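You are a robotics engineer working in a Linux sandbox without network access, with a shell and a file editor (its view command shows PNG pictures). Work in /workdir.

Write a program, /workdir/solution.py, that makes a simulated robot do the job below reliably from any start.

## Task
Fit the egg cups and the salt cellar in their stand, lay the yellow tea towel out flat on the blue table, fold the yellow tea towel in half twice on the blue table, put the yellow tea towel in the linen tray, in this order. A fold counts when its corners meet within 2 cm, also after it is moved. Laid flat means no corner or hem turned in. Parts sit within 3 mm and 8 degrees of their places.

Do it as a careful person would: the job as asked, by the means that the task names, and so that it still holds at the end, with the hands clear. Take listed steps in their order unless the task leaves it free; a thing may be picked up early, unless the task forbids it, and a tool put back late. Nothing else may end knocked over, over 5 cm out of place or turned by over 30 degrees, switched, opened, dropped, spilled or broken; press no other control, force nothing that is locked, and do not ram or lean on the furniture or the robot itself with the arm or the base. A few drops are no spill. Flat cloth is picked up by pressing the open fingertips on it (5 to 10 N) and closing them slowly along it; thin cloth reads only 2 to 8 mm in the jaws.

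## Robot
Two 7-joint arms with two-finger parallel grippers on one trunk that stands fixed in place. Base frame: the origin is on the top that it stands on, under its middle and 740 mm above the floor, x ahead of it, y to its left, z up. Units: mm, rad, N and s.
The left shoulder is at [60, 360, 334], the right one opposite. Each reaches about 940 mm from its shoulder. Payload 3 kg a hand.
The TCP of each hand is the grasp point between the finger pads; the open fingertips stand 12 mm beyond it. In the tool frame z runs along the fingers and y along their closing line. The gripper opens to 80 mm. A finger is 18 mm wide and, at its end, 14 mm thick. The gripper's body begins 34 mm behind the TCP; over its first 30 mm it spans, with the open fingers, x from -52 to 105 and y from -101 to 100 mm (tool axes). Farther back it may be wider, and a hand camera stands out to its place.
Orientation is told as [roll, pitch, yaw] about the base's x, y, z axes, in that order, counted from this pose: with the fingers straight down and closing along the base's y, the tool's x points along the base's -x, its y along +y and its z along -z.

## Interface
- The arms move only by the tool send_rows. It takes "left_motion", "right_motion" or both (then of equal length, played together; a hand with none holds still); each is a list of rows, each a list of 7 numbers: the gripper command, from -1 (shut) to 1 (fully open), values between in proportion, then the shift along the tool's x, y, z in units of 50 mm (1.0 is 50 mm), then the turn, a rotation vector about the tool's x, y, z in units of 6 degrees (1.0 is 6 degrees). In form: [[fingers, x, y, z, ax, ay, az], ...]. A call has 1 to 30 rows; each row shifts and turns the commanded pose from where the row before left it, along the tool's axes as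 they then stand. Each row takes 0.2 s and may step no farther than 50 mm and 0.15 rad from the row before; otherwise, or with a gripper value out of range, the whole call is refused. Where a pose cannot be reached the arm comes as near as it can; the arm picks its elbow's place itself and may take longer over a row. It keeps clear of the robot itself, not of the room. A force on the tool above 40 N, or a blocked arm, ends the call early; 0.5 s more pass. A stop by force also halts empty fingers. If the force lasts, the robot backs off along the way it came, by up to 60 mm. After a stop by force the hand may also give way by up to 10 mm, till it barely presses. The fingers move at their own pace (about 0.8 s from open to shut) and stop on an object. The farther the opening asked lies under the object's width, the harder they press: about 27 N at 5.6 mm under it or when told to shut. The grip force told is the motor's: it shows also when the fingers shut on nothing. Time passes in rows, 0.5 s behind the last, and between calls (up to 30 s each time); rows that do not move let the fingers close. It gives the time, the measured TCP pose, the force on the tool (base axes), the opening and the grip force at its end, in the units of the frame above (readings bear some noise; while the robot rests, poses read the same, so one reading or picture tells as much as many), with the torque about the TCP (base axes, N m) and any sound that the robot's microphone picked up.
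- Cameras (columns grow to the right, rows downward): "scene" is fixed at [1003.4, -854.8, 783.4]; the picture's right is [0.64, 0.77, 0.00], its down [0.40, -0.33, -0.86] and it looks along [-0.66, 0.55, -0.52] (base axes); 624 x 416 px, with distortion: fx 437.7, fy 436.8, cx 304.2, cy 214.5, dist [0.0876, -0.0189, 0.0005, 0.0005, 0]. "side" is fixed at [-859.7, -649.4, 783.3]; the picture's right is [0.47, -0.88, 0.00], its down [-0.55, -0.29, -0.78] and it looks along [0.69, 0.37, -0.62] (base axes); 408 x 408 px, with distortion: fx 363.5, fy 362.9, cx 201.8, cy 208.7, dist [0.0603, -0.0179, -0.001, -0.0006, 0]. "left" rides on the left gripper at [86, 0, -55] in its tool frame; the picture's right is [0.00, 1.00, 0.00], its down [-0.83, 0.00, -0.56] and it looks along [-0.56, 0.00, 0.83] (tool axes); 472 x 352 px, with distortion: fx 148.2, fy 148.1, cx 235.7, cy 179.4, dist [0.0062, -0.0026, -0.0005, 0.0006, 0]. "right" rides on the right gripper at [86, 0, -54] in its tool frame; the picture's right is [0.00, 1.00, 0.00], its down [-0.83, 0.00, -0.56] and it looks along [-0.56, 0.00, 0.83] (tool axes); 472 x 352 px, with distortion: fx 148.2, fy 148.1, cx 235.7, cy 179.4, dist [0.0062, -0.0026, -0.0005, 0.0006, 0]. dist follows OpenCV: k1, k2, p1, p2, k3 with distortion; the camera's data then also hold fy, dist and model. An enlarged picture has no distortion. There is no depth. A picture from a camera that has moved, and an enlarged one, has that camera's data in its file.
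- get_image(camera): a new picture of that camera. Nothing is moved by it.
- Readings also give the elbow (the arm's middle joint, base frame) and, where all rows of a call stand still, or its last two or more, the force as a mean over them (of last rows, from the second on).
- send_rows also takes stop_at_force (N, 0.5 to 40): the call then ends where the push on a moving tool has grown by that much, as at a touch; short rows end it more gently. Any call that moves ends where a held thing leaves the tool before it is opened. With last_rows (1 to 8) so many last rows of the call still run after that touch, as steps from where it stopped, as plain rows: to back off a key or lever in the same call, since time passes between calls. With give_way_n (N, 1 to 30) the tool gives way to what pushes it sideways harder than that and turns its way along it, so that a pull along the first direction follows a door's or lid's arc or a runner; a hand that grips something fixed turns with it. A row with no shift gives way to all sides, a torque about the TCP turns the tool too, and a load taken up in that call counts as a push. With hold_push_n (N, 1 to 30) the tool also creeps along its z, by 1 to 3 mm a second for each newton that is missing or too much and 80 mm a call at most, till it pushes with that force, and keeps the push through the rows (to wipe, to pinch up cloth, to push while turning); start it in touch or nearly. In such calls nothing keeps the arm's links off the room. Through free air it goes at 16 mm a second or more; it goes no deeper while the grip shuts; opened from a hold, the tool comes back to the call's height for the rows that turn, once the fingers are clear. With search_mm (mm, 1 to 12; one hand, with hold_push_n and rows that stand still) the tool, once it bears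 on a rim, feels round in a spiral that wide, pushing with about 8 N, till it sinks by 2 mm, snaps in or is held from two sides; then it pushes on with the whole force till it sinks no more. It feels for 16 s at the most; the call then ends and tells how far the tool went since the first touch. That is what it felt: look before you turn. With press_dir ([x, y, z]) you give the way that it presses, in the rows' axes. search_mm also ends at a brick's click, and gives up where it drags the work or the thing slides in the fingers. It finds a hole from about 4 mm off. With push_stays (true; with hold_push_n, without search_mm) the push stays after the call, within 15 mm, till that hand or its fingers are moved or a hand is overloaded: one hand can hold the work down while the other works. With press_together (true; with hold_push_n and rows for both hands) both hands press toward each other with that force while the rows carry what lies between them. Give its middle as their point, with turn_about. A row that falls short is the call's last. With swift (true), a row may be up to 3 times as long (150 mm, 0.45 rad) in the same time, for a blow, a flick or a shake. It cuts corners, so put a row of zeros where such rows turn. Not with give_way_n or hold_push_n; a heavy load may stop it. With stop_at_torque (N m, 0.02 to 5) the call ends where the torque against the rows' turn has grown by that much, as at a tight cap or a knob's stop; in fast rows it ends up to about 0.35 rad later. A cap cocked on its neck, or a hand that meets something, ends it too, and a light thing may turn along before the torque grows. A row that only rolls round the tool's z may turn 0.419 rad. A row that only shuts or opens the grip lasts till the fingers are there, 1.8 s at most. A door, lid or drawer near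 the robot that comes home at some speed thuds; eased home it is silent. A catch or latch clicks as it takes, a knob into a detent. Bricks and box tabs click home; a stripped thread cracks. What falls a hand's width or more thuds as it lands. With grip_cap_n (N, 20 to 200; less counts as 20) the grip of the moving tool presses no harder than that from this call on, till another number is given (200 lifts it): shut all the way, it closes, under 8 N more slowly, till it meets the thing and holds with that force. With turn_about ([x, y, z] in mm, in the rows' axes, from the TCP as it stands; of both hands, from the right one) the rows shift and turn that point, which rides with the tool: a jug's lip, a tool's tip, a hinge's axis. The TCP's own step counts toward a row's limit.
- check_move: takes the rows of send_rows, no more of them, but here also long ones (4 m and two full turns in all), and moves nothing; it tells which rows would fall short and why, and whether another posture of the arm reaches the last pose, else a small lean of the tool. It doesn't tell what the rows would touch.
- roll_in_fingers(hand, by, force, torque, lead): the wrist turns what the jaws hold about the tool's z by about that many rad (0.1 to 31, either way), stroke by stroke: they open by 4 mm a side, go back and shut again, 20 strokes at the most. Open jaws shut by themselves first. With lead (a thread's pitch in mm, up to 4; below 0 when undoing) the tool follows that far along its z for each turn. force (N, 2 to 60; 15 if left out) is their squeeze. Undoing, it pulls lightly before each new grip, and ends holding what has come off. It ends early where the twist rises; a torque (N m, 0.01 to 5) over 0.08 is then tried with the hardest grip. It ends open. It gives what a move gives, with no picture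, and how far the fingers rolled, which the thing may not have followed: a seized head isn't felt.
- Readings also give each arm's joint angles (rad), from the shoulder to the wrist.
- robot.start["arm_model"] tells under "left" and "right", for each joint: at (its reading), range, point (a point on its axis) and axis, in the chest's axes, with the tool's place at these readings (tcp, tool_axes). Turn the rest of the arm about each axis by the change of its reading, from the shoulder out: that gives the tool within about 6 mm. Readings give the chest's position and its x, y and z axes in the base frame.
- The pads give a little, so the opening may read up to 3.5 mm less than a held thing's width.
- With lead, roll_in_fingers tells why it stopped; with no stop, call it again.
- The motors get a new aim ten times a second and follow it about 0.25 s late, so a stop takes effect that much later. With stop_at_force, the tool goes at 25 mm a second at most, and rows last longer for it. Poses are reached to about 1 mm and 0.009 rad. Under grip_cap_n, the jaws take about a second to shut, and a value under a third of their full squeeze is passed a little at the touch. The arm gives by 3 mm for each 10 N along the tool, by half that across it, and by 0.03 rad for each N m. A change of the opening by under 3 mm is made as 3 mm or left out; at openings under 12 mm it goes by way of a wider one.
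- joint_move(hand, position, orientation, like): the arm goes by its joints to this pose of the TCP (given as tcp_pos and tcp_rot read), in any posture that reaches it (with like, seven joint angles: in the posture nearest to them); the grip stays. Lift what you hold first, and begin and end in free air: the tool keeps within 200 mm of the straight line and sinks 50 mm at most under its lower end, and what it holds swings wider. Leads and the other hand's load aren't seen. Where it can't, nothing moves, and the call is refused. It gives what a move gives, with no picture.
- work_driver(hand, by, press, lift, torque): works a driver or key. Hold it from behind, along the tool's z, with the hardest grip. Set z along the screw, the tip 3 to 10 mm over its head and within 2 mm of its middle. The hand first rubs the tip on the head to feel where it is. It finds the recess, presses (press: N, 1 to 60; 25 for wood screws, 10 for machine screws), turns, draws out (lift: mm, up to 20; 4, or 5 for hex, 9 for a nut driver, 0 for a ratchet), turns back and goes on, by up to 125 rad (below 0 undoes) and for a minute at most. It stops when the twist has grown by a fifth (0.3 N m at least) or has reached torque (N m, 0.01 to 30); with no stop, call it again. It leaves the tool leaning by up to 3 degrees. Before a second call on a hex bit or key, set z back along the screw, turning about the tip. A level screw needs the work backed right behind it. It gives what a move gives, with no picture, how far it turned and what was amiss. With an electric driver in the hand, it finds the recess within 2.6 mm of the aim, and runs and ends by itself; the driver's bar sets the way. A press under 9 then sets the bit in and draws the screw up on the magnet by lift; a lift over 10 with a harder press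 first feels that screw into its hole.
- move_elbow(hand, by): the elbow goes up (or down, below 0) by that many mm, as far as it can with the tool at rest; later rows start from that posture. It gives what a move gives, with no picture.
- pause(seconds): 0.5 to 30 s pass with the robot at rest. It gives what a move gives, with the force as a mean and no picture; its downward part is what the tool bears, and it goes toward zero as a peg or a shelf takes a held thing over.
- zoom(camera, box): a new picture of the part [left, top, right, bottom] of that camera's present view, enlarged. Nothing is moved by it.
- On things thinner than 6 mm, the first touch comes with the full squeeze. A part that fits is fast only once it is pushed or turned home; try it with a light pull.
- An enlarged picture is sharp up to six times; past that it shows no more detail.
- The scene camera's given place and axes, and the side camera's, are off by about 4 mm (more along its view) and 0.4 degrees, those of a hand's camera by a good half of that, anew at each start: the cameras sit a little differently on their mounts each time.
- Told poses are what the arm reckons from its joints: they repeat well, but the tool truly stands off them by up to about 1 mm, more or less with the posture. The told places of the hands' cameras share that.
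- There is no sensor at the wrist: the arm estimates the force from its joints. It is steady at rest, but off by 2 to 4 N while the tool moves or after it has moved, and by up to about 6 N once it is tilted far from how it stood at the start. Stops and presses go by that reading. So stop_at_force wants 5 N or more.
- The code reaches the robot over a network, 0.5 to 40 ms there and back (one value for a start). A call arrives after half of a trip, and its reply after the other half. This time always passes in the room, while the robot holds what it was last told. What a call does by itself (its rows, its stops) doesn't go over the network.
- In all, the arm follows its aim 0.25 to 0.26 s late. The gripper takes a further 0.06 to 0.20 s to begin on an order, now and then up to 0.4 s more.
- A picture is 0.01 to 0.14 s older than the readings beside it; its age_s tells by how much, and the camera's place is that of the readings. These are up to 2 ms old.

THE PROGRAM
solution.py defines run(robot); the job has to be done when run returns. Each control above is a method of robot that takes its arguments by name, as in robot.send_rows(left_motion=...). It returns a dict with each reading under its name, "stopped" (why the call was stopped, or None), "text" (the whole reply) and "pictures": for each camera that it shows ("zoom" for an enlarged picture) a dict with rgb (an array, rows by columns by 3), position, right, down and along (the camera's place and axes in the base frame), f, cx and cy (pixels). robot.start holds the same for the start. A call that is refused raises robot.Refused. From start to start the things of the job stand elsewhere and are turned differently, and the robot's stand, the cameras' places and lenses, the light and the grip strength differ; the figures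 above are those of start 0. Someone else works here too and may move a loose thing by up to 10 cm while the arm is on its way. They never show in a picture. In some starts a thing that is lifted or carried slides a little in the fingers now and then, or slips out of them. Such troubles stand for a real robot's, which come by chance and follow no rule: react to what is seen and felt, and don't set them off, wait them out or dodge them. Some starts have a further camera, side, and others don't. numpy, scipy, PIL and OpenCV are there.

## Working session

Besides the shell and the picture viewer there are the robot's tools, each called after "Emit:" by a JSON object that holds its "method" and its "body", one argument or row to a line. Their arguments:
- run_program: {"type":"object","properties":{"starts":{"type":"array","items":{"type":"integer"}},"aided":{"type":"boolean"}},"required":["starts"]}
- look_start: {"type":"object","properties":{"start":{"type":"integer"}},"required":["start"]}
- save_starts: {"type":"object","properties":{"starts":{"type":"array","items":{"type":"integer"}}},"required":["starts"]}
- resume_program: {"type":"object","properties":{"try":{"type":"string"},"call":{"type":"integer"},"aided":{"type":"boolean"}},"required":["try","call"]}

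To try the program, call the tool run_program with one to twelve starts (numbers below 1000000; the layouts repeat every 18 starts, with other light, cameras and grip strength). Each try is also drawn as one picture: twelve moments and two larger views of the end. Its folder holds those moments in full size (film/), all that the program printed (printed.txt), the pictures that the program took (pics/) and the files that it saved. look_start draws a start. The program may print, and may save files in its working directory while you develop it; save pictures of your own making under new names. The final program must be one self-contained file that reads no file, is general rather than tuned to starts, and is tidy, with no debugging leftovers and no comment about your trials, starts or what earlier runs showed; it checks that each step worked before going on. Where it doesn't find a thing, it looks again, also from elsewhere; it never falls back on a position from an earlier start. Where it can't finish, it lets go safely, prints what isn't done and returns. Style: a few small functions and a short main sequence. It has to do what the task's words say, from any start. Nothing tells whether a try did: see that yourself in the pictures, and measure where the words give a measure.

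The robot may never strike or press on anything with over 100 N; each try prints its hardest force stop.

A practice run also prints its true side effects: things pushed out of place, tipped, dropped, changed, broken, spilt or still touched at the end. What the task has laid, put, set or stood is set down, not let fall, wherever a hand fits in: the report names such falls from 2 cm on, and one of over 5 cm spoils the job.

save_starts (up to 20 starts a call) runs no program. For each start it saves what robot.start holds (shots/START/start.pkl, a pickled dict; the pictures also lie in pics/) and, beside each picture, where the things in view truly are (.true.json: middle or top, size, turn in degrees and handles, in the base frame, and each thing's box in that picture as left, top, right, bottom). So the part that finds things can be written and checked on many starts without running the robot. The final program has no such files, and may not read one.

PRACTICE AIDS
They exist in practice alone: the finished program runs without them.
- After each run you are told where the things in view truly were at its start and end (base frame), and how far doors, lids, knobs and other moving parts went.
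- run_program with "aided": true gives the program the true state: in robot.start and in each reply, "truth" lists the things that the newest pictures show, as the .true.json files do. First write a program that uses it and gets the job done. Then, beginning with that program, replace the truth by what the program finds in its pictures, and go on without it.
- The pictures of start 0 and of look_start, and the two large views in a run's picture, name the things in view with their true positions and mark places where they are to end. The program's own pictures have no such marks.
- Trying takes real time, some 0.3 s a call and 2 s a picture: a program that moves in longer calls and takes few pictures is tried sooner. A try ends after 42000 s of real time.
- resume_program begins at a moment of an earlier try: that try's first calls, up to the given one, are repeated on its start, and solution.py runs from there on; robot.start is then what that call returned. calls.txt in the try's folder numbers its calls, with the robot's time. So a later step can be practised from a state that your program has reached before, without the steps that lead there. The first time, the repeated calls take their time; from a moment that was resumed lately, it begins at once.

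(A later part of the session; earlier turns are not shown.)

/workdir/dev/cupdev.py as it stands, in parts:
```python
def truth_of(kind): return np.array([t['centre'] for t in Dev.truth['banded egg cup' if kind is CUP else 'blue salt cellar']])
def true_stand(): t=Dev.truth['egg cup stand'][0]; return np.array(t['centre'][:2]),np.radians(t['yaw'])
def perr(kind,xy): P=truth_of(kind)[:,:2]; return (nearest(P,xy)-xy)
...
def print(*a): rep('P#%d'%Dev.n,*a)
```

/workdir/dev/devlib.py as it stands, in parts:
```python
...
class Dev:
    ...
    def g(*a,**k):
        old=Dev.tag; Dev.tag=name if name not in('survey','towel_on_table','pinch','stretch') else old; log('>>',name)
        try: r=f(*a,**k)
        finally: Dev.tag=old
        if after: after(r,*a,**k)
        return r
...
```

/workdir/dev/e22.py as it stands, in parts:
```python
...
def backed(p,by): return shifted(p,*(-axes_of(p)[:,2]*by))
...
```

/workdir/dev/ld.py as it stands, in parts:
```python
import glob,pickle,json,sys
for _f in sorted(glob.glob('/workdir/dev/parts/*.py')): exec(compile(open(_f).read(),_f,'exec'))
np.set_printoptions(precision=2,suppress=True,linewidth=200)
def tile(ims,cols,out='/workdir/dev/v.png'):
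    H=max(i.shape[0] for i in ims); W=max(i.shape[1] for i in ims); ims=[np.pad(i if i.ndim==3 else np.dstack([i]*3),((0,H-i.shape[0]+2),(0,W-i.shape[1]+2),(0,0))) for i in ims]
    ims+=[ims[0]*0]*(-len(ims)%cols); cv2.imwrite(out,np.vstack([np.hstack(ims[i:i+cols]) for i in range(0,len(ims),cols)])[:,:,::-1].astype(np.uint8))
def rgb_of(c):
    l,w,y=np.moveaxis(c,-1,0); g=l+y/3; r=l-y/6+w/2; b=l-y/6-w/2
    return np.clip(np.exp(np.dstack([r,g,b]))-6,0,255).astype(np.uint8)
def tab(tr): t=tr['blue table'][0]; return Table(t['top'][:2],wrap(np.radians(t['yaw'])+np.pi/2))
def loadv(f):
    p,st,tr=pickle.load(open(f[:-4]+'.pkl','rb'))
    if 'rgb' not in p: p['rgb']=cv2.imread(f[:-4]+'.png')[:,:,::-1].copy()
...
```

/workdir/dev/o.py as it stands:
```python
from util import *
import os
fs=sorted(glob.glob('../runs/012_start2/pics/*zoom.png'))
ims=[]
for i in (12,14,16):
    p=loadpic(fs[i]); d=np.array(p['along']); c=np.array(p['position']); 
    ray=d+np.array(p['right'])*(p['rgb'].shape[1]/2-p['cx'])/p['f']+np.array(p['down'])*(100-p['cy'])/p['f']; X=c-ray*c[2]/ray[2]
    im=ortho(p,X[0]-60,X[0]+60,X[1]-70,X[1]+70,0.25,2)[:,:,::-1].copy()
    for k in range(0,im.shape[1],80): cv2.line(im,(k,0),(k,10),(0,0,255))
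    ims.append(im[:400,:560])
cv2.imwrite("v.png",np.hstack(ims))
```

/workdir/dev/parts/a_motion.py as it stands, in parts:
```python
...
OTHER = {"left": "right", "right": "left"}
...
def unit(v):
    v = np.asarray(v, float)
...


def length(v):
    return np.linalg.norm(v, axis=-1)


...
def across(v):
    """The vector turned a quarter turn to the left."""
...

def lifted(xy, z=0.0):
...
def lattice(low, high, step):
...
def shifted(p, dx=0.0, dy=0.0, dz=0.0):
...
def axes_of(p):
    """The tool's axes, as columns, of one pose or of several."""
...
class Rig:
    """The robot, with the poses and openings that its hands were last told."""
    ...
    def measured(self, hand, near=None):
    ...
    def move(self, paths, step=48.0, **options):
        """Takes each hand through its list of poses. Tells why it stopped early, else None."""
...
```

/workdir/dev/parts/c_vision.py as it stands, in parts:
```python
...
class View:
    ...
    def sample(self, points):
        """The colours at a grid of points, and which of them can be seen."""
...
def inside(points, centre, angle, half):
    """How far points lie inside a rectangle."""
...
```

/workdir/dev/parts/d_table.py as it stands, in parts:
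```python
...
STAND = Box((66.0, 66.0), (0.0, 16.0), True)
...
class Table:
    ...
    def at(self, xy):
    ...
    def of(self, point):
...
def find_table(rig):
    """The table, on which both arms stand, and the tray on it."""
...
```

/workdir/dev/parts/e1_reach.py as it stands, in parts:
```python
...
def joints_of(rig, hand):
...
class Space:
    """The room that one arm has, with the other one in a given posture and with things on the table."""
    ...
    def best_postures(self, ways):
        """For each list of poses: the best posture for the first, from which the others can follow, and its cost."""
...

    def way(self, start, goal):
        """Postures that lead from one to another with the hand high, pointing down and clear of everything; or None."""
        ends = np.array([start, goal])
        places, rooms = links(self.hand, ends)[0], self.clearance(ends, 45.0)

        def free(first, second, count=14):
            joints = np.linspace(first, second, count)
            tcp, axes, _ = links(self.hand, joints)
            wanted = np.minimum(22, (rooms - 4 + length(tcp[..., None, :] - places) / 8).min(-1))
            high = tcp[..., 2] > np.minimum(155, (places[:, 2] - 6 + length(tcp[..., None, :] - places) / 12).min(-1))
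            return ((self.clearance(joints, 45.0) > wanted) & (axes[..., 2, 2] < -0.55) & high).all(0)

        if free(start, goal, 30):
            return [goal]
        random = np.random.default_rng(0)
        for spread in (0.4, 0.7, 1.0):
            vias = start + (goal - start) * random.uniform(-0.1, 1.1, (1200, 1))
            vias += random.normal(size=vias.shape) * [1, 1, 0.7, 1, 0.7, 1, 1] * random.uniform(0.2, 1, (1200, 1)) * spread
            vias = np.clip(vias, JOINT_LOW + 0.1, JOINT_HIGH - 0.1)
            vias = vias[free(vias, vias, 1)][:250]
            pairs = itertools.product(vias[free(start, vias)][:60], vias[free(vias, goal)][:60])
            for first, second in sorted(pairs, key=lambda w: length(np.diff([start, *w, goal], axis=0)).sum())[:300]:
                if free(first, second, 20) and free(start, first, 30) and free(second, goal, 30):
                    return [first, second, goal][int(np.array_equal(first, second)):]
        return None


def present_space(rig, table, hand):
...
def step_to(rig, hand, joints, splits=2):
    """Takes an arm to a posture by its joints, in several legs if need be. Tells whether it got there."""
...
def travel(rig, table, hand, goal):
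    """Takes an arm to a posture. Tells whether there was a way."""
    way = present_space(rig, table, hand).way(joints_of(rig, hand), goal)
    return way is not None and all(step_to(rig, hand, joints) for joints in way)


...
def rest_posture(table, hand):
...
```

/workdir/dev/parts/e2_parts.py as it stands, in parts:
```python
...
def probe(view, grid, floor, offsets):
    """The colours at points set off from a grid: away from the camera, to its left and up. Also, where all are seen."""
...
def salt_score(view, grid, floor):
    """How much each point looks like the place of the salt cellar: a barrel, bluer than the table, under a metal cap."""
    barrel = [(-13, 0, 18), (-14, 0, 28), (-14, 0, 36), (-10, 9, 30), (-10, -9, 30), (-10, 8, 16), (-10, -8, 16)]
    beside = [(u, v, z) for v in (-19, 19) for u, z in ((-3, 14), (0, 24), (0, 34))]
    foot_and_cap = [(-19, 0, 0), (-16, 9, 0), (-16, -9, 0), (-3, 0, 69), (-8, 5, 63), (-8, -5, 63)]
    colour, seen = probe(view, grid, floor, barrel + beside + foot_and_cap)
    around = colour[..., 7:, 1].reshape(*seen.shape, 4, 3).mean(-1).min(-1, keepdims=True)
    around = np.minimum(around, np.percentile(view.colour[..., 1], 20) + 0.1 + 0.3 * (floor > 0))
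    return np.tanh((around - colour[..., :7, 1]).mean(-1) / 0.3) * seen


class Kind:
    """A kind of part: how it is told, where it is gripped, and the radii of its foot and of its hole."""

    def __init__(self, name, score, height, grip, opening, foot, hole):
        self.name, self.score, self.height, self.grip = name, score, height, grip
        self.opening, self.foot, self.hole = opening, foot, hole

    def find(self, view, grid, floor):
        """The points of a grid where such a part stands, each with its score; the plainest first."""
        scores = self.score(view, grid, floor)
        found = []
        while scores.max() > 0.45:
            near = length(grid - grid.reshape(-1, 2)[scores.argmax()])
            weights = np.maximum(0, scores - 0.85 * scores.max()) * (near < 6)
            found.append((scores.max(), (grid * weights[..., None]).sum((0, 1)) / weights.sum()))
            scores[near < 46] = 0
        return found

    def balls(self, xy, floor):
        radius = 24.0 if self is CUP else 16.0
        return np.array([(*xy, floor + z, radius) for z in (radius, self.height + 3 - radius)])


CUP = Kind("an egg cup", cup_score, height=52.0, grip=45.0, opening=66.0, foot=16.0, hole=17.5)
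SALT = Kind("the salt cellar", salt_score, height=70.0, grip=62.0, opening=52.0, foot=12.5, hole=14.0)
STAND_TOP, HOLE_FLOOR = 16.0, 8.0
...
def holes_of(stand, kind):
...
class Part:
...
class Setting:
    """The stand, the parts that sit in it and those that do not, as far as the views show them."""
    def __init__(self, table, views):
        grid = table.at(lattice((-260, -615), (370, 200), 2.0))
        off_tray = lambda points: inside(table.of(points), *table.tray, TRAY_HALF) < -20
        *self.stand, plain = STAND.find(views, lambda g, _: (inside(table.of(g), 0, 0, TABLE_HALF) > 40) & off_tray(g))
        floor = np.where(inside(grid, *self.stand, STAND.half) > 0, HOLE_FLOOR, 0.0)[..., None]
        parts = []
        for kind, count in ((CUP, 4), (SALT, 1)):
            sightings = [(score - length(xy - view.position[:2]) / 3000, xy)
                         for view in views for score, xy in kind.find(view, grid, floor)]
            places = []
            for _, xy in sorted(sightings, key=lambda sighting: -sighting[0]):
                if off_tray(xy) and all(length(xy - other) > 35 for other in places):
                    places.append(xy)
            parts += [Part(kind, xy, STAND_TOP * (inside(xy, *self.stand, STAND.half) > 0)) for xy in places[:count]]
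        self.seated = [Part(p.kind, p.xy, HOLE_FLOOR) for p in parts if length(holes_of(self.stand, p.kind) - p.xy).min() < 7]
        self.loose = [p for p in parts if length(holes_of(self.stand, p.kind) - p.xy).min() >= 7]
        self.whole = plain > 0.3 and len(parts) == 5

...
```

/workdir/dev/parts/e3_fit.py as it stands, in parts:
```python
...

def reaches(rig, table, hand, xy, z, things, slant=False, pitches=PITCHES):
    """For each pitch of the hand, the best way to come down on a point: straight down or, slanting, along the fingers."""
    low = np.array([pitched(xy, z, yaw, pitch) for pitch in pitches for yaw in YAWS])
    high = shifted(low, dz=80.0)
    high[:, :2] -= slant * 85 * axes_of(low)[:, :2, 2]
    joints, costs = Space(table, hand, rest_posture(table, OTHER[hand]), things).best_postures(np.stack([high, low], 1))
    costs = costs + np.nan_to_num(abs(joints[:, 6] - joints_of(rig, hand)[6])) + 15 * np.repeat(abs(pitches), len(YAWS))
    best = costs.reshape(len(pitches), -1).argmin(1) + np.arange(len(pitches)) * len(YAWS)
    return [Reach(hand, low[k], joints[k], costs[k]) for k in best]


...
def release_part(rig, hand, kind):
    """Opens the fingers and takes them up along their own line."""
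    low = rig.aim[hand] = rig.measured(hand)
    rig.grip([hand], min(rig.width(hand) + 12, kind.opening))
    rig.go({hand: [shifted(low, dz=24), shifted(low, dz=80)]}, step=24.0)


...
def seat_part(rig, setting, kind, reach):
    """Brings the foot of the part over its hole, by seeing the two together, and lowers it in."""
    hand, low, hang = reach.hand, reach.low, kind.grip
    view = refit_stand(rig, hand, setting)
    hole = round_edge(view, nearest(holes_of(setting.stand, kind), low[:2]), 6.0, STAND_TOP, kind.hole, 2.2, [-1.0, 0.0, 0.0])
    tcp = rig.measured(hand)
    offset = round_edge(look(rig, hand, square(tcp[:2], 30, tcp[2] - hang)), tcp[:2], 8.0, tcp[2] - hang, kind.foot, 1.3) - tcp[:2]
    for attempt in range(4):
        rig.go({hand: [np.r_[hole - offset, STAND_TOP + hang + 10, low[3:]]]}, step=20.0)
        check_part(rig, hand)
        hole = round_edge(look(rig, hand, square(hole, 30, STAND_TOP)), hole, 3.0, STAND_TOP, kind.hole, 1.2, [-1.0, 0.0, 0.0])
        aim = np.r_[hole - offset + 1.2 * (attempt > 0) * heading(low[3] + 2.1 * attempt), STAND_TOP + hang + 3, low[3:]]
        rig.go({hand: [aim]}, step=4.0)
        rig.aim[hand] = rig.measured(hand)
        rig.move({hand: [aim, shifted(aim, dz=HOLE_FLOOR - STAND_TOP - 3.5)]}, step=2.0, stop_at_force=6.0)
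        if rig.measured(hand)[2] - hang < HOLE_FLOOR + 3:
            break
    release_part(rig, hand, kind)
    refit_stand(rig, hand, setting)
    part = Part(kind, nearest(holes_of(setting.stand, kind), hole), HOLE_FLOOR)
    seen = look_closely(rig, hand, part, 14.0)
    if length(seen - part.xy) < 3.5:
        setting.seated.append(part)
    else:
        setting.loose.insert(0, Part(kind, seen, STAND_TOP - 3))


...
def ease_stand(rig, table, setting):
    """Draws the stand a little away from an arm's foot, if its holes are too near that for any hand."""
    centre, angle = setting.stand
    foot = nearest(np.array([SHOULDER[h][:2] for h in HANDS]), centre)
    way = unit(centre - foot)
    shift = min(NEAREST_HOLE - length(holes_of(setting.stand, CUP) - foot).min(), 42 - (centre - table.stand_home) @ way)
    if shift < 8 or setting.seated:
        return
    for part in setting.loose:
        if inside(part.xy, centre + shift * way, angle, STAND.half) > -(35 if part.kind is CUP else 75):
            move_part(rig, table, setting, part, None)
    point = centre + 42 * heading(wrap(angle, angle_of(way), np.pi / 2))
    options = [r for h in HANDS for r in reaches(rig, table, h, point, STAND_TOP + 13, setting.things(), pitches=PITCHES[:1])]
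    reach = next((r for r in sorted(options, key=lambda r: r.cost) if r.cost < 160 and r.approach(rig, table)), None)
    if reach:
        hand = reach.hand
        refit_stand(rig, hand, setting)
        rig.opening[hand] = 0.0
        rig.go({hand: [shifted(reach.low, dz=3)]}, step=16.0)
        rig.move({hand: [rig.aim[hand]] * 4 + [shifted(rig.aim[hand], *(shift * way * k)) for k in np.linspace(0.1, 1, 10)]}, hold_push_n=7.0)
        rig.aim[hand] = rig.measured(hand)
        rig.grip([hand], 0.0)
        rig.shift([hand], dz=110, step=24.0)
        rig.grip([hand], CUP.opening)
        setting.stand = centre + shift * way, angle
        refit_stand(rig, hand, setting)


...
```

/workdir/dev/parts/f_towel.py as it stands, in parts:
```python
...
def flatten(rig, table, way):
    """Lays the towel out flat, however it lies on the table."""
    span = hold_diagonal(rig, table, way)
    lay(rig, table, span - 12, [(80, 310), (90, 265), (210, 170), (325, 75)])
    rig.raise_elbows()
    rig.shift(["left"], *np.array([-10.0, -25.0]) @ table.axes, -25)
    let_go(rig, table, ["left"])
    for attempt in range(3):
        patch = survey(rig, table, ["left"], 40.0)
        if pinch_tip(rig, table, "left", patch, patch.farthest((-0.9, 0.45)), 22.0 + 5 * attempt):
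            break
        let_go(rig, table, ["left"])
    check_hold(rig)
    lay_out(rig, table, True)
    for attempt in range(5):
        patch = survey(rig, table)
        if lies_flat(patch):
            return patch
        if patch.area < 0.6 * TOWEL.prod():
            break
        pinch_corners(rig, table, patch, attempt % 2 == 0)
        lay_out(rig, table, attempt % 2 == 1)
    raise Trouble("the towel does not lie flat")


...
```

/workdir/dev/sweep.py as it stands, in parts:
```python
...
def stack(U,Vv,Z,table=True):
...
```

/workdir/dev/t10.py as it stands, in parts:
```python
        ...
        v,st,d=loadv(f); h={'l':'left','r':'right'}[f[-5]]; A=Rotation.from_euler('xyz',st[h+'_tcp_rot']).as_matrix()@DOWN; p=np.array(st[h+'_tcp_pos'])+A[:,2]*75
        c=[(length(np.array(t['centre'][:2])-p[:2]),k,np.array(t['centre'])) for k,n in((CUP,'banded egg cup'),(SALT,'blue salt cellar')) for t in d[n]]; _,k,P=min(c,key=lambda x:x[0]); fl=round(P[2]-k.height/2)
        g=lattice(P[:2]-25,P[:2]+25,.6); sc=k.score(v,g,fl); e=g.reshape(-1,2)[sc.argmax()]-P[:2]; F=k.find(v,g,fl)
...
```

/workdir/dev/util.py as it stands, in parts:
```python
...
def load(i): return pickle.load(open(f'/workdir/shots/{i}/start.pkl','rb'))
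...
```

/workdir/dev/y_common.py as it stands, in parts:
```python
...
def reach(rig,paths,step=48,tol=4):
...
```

```bash
cd /workdir/dev; python3 - <<'E'
s=open('parts/e2_parts.py').read()
s=s.replace("(near < 6)","(near < 15)")
s=s.replace('''    """A kind of part: how it is told, where it is gripped, and the radii of its foot and of its hole."""

    def __init__(self, name, score, height, grip, opening, foot, hole):
        self.name, self.score, self.height, self.grip = name, score, height, grip
''','''    """A kind of part: how it is told and how surely, where it is gripped, and the radii of its foot and its hole."""

    def __init__(self, name, score, doubt, height, grip, opening, foot, hole):
        self.name, self.score, self.doubt, self.height, self.grip = name, score, doubt, height, grip
''')
s=s.replace("cup_score, height","cup_score, doubt=4.5, height").replace("salt_score, height","salt_score, doubt=12.0, height")
s=s.replace('''            places = []
            for _, xy in sorted(sightings, key=lambda sighting: -sighting[0]):
                if off_tray(xy) and all(length(xy - other) > 35 for other in places):
                    places.append(xy)
            parts += [Part(kind, xy, STAND_TOP * (inside(xy, *self.stand, STAND.half) > 0)) for xy in places[:count]]
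        self.seated = [Part(p.kind, p.xy, HOLE_FLOOR) for p in parts if length(holes_of(self.stand, p.kind) - p.xy).min() < 7]
        self.loose = [p for p in parts if length(holes_of(self.stand, p.kind) - p.xy).min() >= 7]
''','''            for _, xy in sorted(sightings, key=lambda sighting: -sighting[0]):
                if len(parts) < count and off_tray(xy) and all(length(xy - p.xy) > 35 for p in parts):
                    seated = length(holes_of(self.stand, kind) - xy).min() < kind.doubt + 4
                    parts.append(Part(kind, xy, HOLE_FLOOR if seated else STAND_TOP * (inside(xy, *self.stand, STAND.half) > 0)))
        self.seated = [p for p in parts if p.floor == HOLE_FLOOR]
        self.loose = [p for p in parts if p.floor != HOLE_FLOOR]
''')
s=s.replace("        for kind, count in ((CUP, 4), (SALT, 1)):\n","        for kind, count in ((CUP, 4), (SALT, 1)):\n            count += len(parts)\n")
open('parts/e2_parts.py','w').write(s)

s=open('parts/e3_fit.py').read()
s=s.replace('''    high = shifted(low, dz=80.0)
    high[:, :2] -= slant * 85 * axes_of(low)[:, :2, 2]
    joints, costs = Space(table, hand, rest_posture(table, OTHER[hand]), things).best_postures(np.stack([high, low], 1))
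''','''    ways = np.stack([low, backed(low)][::-1] if slant else [shifted(low, dz=80.0), low, backed(low)], 1)
    joints, costs = Space(table, hand, rest_posture(table, OTHER[hand]), things).best_postures(ways)
''').replace("[low, backed(low)][::-1]","[backed(low), low]")
s=s.replace('''def reaches(rig''','''def backed(low):
    """A pose above another, from which the fingers point at it."""
    return shifted(low, dz=80.0) - np.concatenate([85 * axes_of(low)[..., :2, 2], 0 * low[..., 2:]], -1)


def reaches(rig''')
s=s.replace("[shifted(low, dz=24), shifted(low, dz=80)]","[shifted(low, dz=24), backed(low)]")
s=s.replace("if length(seen - part.xy) < 3.5:","if length(seen - part.xy) < kind.doubt:")
s=s.replace('''        rig.move({hand: [rig.aim[hand]] * 4 + [shifted(rig.aim[hand], *(shift * way * k)) for k in np.linspace(0.1, 1, 10)]}, hold_push_n=7.0)
''','''        rig.move({hand: [shifted(reach.low, dz=-3)]}, step=1.0, stop_at_force=5.0)
        rig.move({hand: [rig.aim[hand]] * 3 + [shifted(rig.aim[hand], *(shift * way * k)) for k in np.linspace(0.1, 1, 10)]}, hold_push_n=7.0)
        drawn = (rig.measured(hand) - reach.low)[:2]
''').replace("        setting.stand = centre + shift * way, angle\n","        setting.stand = centre + drawn, angle\n")
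open('parts/e3_fit.py','w').write(s)

s=open('parts/e1_reach.py').read()
s=s.replace("def way(self, start, goal):","def way(self, start, goal, attempt=0):")
s=s.replace("        if free(start, goal, 30):\n","        if not attempt and free(start, goal, 30):\n").replace("default_rng(0)","default_rng(attempt)")
s=s.replace('''    way = present_space(rig, table, hand).way(joints_of(rig, hand), goal)
    return way is not None and all(step_to(rig, hand, joints) for joints in way)
''','''    for attempt in range(3):
        way = present_space(rig, table, hand).way(joints_of(rig, hand), goal, attempt)
        if way is None or all(step_to(rig, hand, joints) for joints in way):
            return way is not None
    return False
''')
open('parts/e1_reach.py','w').write(s)
E
python3 t10.py 028 | tr ' ' '\n' | grep S | tr '\n' ' '; cat > t11.py <<'E'
exec(open('ld.py').read()); import util,time,re,os
S=lambda a: str(np.round(np.asarray(a,float)).astype(int).tolist()).replace(' ','')
class Rb: pass
for a in sys.argv[1:]:
    R,ks=a.split(':'); s=int(R.split('start')[1]); rb=Rb(); rb.start=util.load(s%18); T=find_table(Rig(rb)); V=[]
    for k in ks.split(','):
        v,st,d=loadv(glob.glob('../runs/%s/s%s_*.png'%(R,k))[0]); V.append(v); se=Setting(T,V); out=[]
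        for p in se.loose+se.seated:
            P=np.array([t['centre'][:2] for t in d['banded egg cup' if p.kind is CUP else 'blue salt cellar']]); out.append('%s%d/%d'%('c' if p.kind is CUP else 's',length(P-p.xy).min(),p.floor))
        print(R,k,se.whole,S(se.stand[0]-d['egg cup stand'][0]['centre'][:2]),*out)
E
echo; ls ../runs/028_start13/*survey*.png | tail -12 | cut -d/ -f4 | cut -c2-3 | tr '\n' ' '; echo; python3 t11.py 028_start13:38,39,40 028_start13:42,43,44 028_start1:48,49,50,51 028_start13:30
```

```text
40:S90(5) 47:S^92(14) 66:S^89(18) 29:S83(7) 31:S93(5) 36:S^79(13) 37:S^82(14) 
42 43 44 46 47 48 50 51 52 54 55 56 
028_start13 38 True [-3,0] c3/8 c2/8 c4/8 c3/8 s12/8
028_start13 39 True [-2,0] c3/8 c2/8 c2/8 c2/8 s12/8
028_start13 40 True [-3,0] s33/16 c3/8 c2/8 c2/8 c2/8
028_start13 42 True [-3,0] c3/8 c3/8 c3/8 c4/8 s12/8
028_start13 43 True [-3,0] c2/8 c3/8 c3/8 c3/8 s12/8
028_start13 44 True [-4,0] s33/16 c2/8 c3/8 c3/8 c3/8
028_start1 48 False [0,-1] c1/8 c1/8 c0/8 c1/8
028_start1 49 True [-1,0] s19/16 c1/8 c1/8 c0/8 c0/8
028_start1 50 True [0,0] s19/16 c1/8 c1/8 c0/8 c0/8
028_start1 51 True [0,0] s19/16 c1/8 c1/8 c0/8 c0/8
028_start13 30 True [-3,0] s5/0 c3/8 c3/8 c4/8 c3/8
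```

```bash
cd /workdir/dev; cat > t12.py <<'E'
exec(open('ld.py').read())
ims=[]
for a in '13:29 13:31 1:40 13:37 1:47 13:38 13:40 1:49 13:30 2:01'.split():
    s,k=a.split(':'); f=glob.glob('../runs/028_start%s/s%s_*.png'%(s,k))[0]; v,st,d=loadv(f); P=np.array(d['blue salt cellar'][0]['centre']); fl=P[2]-35
    aw=unit(P[:2]-v.position[:2]); ray=unit(P-v.position); side=lifted(across(aw)); up=np.cross(ray,side); up*=np.sign(up[2]); g=lattice((-60,-40),(60,40),.3)
    col,seen=v.sample(P-g[...,:1]*up+g[...,1:]*side); im=rgb_of(col).copy(); w=np.clip((col[...,1]+.8)*160,0,255).astype(np.uint8)
    def mark(o,c):
        X=np.r_[P[:2]+aw*o[0]+across(aw)*o[1],fl+o[2]]; r=X-v.position; X=v.position+r*((P-v.position)@ray)/(r@ray)-P; cv2.circle(im,(int((X@side+40)/.3),int((-X@up+60)/.3)),2,c,-1)
    for o in [(-13, 0, 18), (-14, 0, 28), (-14, 0, 36), (-10, 9, 30), (-10, -9, 30), (-10, 8, 16), (-10, -8, 16)]: mark(o,(0,255,0))
    for o in [(u, v, z) for v in (-19, 19) for u, z in ((-3, 14), (0, 24), (0, 34))]+[(-19, 0, 0), (-16, 9, 0), (-16, -9, 0), (-3, 0, 69), (-8, 5, 63), (-8, -5, 63)]: mark(o,(255,0,0))
    ims.append(np.vstack([im,cv2.resize(np.dstack([w]*3),None,fx=1,fy=.5)])); print(a,round(np.degrees(np.arccos(-ray[2]))))
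tile(ims,5); cv2.imwrite('v.png',cv2.resize(cv2.imread('v.png'),None,fx=.8,fy=.8,interpolation=cv2.INTER_AREA))
E
python3 t12.py
```

```text
13:29 17
13:31 38
1:40 39
13:37 27
1:47 32
13:38 31
13:40 59
1:49 34
13:30 28
2:01 39
```

View /workdir/dev/v.png

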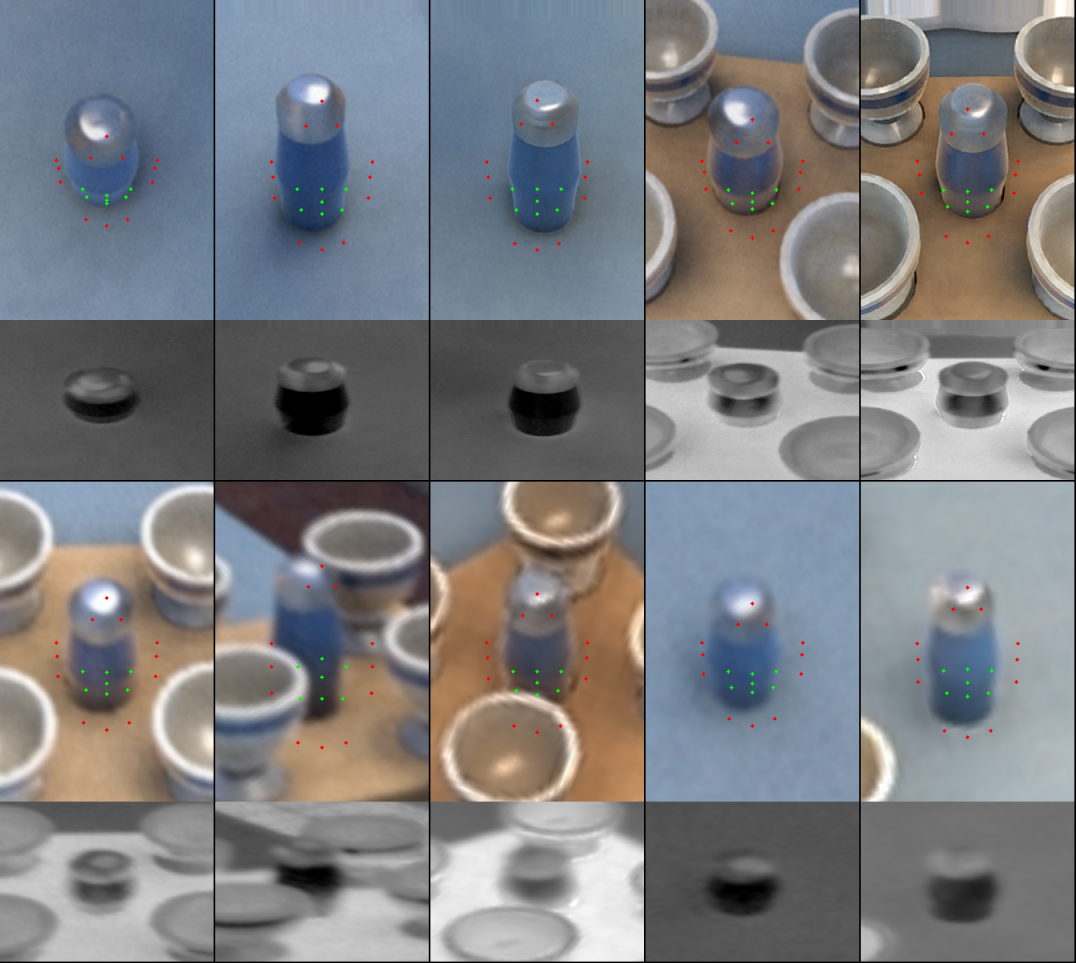

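```bash
cd /workdir/dev; python3 - <<'E'
s=open('parts/e2_parts.py').read()
a=s.index("    barrel = ["); b=s.index("    colour, seen = probe(view, grid, floor, barrel")
s=s[:a]+'''    barrel = [(-14, 0, 33), (-13, 0, 43), (-12, 0, 51), (-10, 7, 48), (-10, -7, 48), (-11, 8, 38), (-11, -8, 38)]
    beside = [(0, v, z) for v in (-19, 19) for z in (22, 32, 42)]
    foot_and_cap = [(-19, 0, 0), (-16, 9, 0), (-16, -9, 0), (-11, 0, 62), (-9, 6, 61), (-9, -6, 61)]
'''+s[b:]
open('parts/e2_parts.py','w').write(s)
E
python3 t10.py 028 | tr ' ' '\n' | grep S | tr '\n' ' '; echo;  python3 t11.py 028_start13:38,39,40 028_start13:42,43,44 028_start1:48,49,50,51 028_start13:30 028_start2:01 028_start0:01 028_start3:01 028_start9:01; python3 t9.py | grep -v table
```

```text
40:S91(3) 47:S^80(2) 66:S^82(2) 29:S83(4) 31:S96(5) 36:S^92(3) 37:S^79(5) 
028_start13 38 True [-3,0] c3/8 c2/8 c4/8 c3/8 s3/8
028_start13 39 True [-2,0] c3/8 c2/8 c2/8 c2/8 s3/8
028_start13 40 True [-3,0] c3/8 c2/8 c2/8 c2/8 s5/8
028_start13 42 True [-3,0] c3/8 c3/8 c3/8 c4/8 s3/8
028_start13 43 True [-3,0] c2/8 c3/8 c3/8 c3/8 s3/8
028_start13 44 True [-4,0] c2/8 c3/8 c3/8 c3/8 s3/8
028_start1 48 True [0,-1] c1/8 c1/8 c0/8 c1/8 s1/8
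028_start1 49 True [-1,0] c1/8 c1/8 c0/8 c0/8 s1/8
028_start1 50 True [0,0] c1/8 c1/8 c0/8 c0/8 s3/8
028_start1 51 True [0,0] c1/8 c1/8 c0/8 c0/8 s3/8
028_start13 30 True [-3,0] s4/0 c3/8 c3/8 c4/8 c3/8
028_start2 01 True [-2,1] c1/0 c1/0 c3/0 c1/0 s3/0
028_start0 01 True [0,-1] c2/0 c0/0 c1/0 c1/0 s2/0
028_start3 01 True [-2,4] c3/0 c5/0 c2/0 c5/0 s4/0
028_start9 01 True [0,0] c2/0 c2/0 c1/0 c3/0 s3/0
   1 False [-14,9] 5.1 c1 c0 c1 c1 s2 2.0
   2 True [0,-1] -0.5 c3 c1 c0 c3 s0 3.0
   3 True [0,-1] -0.6 c0 c2 c3 c1 s0 4.3
   1 False [-5,2] -0.6 c8 c7 c4 s359 2.0
   2 True [0,0] -0.6 c0 c2 c8 c2 s1 3.0
   3 True [0,1] -0.4 c1 c0 c1 c2 s1 4.0
   1 False [-7,1] 0.1 c6 c7 c7 s15 2.1
   2 True [1,3] 0.5 c3 c6 c7 c5 s3 3.1
   3 True [1,3] 0.7 c3 c3 c5 c2 s3 4.0
   1 False [6,-1] -0.1 c2 c3 c1 s1 2.1
   2 True [-1,-2] -0.7 c1 c2 c1 c1 s1 3.2
   3 True [0,-3] -0.9 c1 c2 c1 c2 s1 4.0
   1 False [-2,-6] 0.6 c4 c5 2.0
   2 True [-4,0] 0.6 c5 c3 c4 c5 s4 3.0
   3 True [-3,0] -0.5 c3 c5 c2 c3 s5 4.2
   1 False [1,-2] -0.6 c2 c3 c4 c3 2.3
   2 True [1,1] -0.7 c1 c2 c2 c3 s1 3.1
   3 True [1,1] -0.8 c1 c2 c1 c2 s1 4.1
```

```bash
cd /workdir/dev; sed -i 's/doubt=12.0/doubt=7.0/' parts/e2_parts.py; grep -l '\*\*4' *.py; cat $(grep -l '\*\*4' t*.py o.py | tail -1); cd ../runs; for s in 024_start*; do echo "== $s: $(cut -c1-70 $s/rep.txt | grep -v '^sv\|^tip\|^pinch\|^span' | tr '\n' ';' | cut -c1-330)"; done; ls 024_start56/*.png | cut -d/ -f2 | tr '\n' ' '
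```

```text
t_o.py
exec(open('/workdir/dev/ld.py').read()); import util
for s in(2,20,74,38,56):
    V,st,tr=loadv(f'/workdir/runs/024_start{s}/s06_flatten_l.pkl'); T=tab(tr); g=T.grid((-100,-250),(374,450),2.); c,seen=top_view([V],lifted(T.at(g)))
    w=cv2.GaussianBlur(c[...,1],(0,0),1); z=np.gradient(w,axis=0)+1j*np.gradient(w,axis=1); m=z**4/np.maximum(abs(z),1e-6)**2; ok=ndimage.binary_erosion(seen&(w>.25),iterations=3)
    C=T.of(np.array(tr['yellow tea towel'][0]['own_corners'])); o=np.argsort(C[:,0])[:2]; D,B=sorted(C[o],key=lambda p:-p[1]); out=[]
    for p in(D+[60,-10],(B+D)/2+[130,0],(B+D)/2+[170,0]):
        k=ok&(length(g-p)<50); out.append('%d(%.2f)'%(np.degrees(np.angle(m[k].sum())),abs(m[k].sum())/abs(m[k]).sum()))
    print(s,D.round(),B.round(),*out)
ims=[]
for i in range(18):
    s=util.load(i); th=util.truth(i); tr={t['name']:[t] for t in th}; T=tab(tr); g=T.grid((-400,-1200),(375,-480),3.5); best=None
    C=T.of(np.array(tr['yellow tea towel'][0]['own_corners']))
    for cam in('scene','side'):
        if cam in s['pictures']:
            V=View(s['pictures'][cam],s); c,seen=V.sample(lifted(T.at(g),5.)); sc=seen[length(g-C.mean(0))<200].mean()*unit(V.position-np.r_[T.at(C.mean(0)),0])[2]
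            if best is None or sc>best[0]: best=(sc,rgb_of(c))
    im=best[1].copy(); P=lambda p:tuple(((p-[-400,-1200])/3.5)[::-1].astype(int).tolist())
    for j,p in enumerate(C): cv2.circle(im,P(p),3,(255,0,0) if j==0 else (0,0,255),-1)
    cv2.circle(im,P(T.of(SHOULDER['right'])),80,(0,255,0),1); cv2.putText(im,str(i),(2,14),0,.5,(255,0,0),2); ims.append(im)
tile(ims,6)
== 024_start102: EXC #0 KeyError('blue table') ['true_table'];
== 024_start12: !40 N  #4 ;EXC #4 Trouble('stopped in row 8 (left hand): the force on the tool pa;
== 024_start2: fetched #27 0.25 top 68 [149,132,232,120];TROUBLE #102 the towel does not lie flat;EXC #123 Trouble('the towel is not to be seen') ['g', 'flatten', 'g', ;
== 024_start20: fetched #24 0.33 top 84 [193,70,239,124];!49 N  #62 pinch_tip;!48 N  #63 pinch_tip;!47 N  #64 pinch_tip;!46 N  #65 pinch_tip;TROUBLE #89 the towel does not lie flat;EXC #111 Trouble('the towel is not to be seen') ['g', 'flatten', 'g', ;
== 024_start30: !89 N  #12 fetch_towel;EXC #12 Trouble('stopped in row 4 (right hand): the force on the tool ;
== 024_start38: fetched #26 0.27 top 89 [206,100,357,184];EXC #122 Trouble('stopped in row 4 (left hand): the arm was blocked (f;
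== 024_start48: !67 N  #12 fetch_towel;EXC #12 Trouble('stopped in row 4 (right hand): the force on the tool ;
== 024_start56: fetched #26 0.23 top 64 [242,108,299,166];!61 N  #68 pinch_tip;!52 N  #124 pinch_middle;!62 N  #125 pinch_middle;!72 N  #126 pinch_middle;!56 N  #127 pinch_middle;EXC #128 Trouble('the towel slipped out of the fingers') ['g', 'pinch_;
== 024_start66: !88 N  #12 fetch_towel;EXC #12 Trouble('stopped in row 3 (right hand): the force on the tool ;
== 024_start74: fetched #26 0.26 top 70 [227,65,274,127];TROUBLE #86 the towel does not lie flat;EXC #108 Trouble('the towel is not to be seen') ['g', 'flatten', 'g', ;
== 024_start84: !66 N  #12 fetch_towel;EXC #12 Trouble('stopped in row 3 (right hand): the force on the tool ;
== 024_start92: fetched #27 0.22 top 141 [168,57,290,136];TROUBLE #59 the towel is not to be seen;EXC #80 Trouble('the towel is not to be seen') ['g', 'flatten', 'g', ';
film.png s01_fetch_towel_r.png s02_fetched_s.png s03_hold_diagonal_l.png s04_hold_diagonal_r.png s05_hold_diagonal_r.png s06_flatten_l.png s07_flatten_l.png s08_flatten_l.png s09_flatten_r.png s10_flatten_l.png s11_flatten_r.png s12_flat_s.png 
```

```bash
cd /workdir/dev; cat > t13.py <<'E'
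exec(open('/workdir/dev/ld.py').read()); ims=[]
for s,k in((2,'s06'),(20,'s06'),(74,'s06'),(38,'s06'),(56,'s06'),(56,'s07'),(2,'s08'),(74,'s08')):
    V,st,tr=loadv(glob.glob(f'/workdir/runs/024_start{s}/{k}_*.pkl')[0]); T=tab(tr); g=lattice((-100,-250),(400,450),2.); im=rgb_of(V.sample(lifted(T.at(g)))[0]).copy()
    C=np.array(tr['yellow tea towel'][0]['own_corners'])
    for j,p in enumerate(T.of(C)): cv2.putText(im,'%d'%j,tuple(((p-[-100,-250])/2)[::-1].astype(int).tolist()),0,.5,(255,0,0),2)
    cv2.putText(im,'%d %s'%(s,k),(2,14),0,.5,(0,0,0),1); ims.append(im)
tile(ims,4)
E
python3 t13.py; cut -c1-100 ../runs/024_start38/rep.txt;  cut -c1-100 ../runs/024_start2/rep.txt | head -24
```

```text
pinch fetch_towel 3.3
fetched #26 0.27 top 89 [206,100,357,184]
sv #31 0.27 top 89 [206,100,357,184] 2 A0.33 mis196 err [36,86,67,140] [150,335,113,319]
pinch pinch_tip 2.9
tip [268,68] err 1
sv #45 0.33 top 342 [402,274,382,340] 1 A0.16 mis255 err [105,155,4,132] [110,206,195,136]
pinch pinch_tip 2.9
tip [256,-58] err 2
span 585
sv #65 0.58 top 69 [504,320,480,308] 1 A0.49 mis161 err [6,17,184,3] [244,311,404,262]
pinch pinch_tip 2.4
tip [68,228] err 3
span 500
sv #86 0.97 top 17 [510,349,514,335] 2 A1.04 mis12 err [6,4,4,2] [508,340,522,348]
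pinch pinch_corners 2.2 2.4
span 500
sv #105 1.0 top 12 [517,348,512,349] 2 A1.04 mis7 err [2,2,2,1] [518,348,516,346]
pinch pinch_middle 2.9 2.4
EXC #122 Trouble('stopped in row 4 (left hand): the arm was blocked (forearm on something outside); 
pinch fetch_towel 6.4
fetched #27 0.25 top 68 [149,132,232,120]
sv #32 0.25 top 68 [149,132,232,120] 2 A0.29 mis206 err [140,7,53,106] [113,326,139,255]
pinch pinch_tip 2.9
tip [196,100] err 5
sv #46 0.23 top 345 [458,235,410,318] 1 A0.12 mis223 err [107,40,1,71] [196,110,197,71]
pinch pinch_tip 2.9
tip [248,-70] err 0
span 585
sv #63 0.58 top 74 [500,322,486,305] 1 A0.47 mis168 err [3,32,194,3] [236,318,398,274]
pinch pinch_tip 0.0
tip [74,222] err 4
sv #72 0.57 top 74 [502,320,485,313] 1 A0.47 mis166 err [2,24,190,4] [236,318,400,274]
pinch pinch_tip 0.0
tip [68,220] err 8
sv #82 0.58 top 74 [497,319,480,310] 1 A0.47 mis170 err [3,21,192,4] [226,315,398,272]
pinch pinch_tip 2.9
tip [62,210] err 10
span 500
sv #102 0.45 top 23 [513,327,289,313] 2 A0.48 mis180 err [20,2,1,19] [502,331,604,20]
TROUBLE #102 the towel does not lie flat
sv #106 0.45 top 23 [513,327,289,313] 2 A0.48 mis180 err [20,2,1,19] [502,331,604,20]
sv #109 0.45 top 23 [513,327,289,313] 2 A0.48 mis180 err [20,2,1,19] [502,331,604,20]
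pinch pinch_tip 2.9
```

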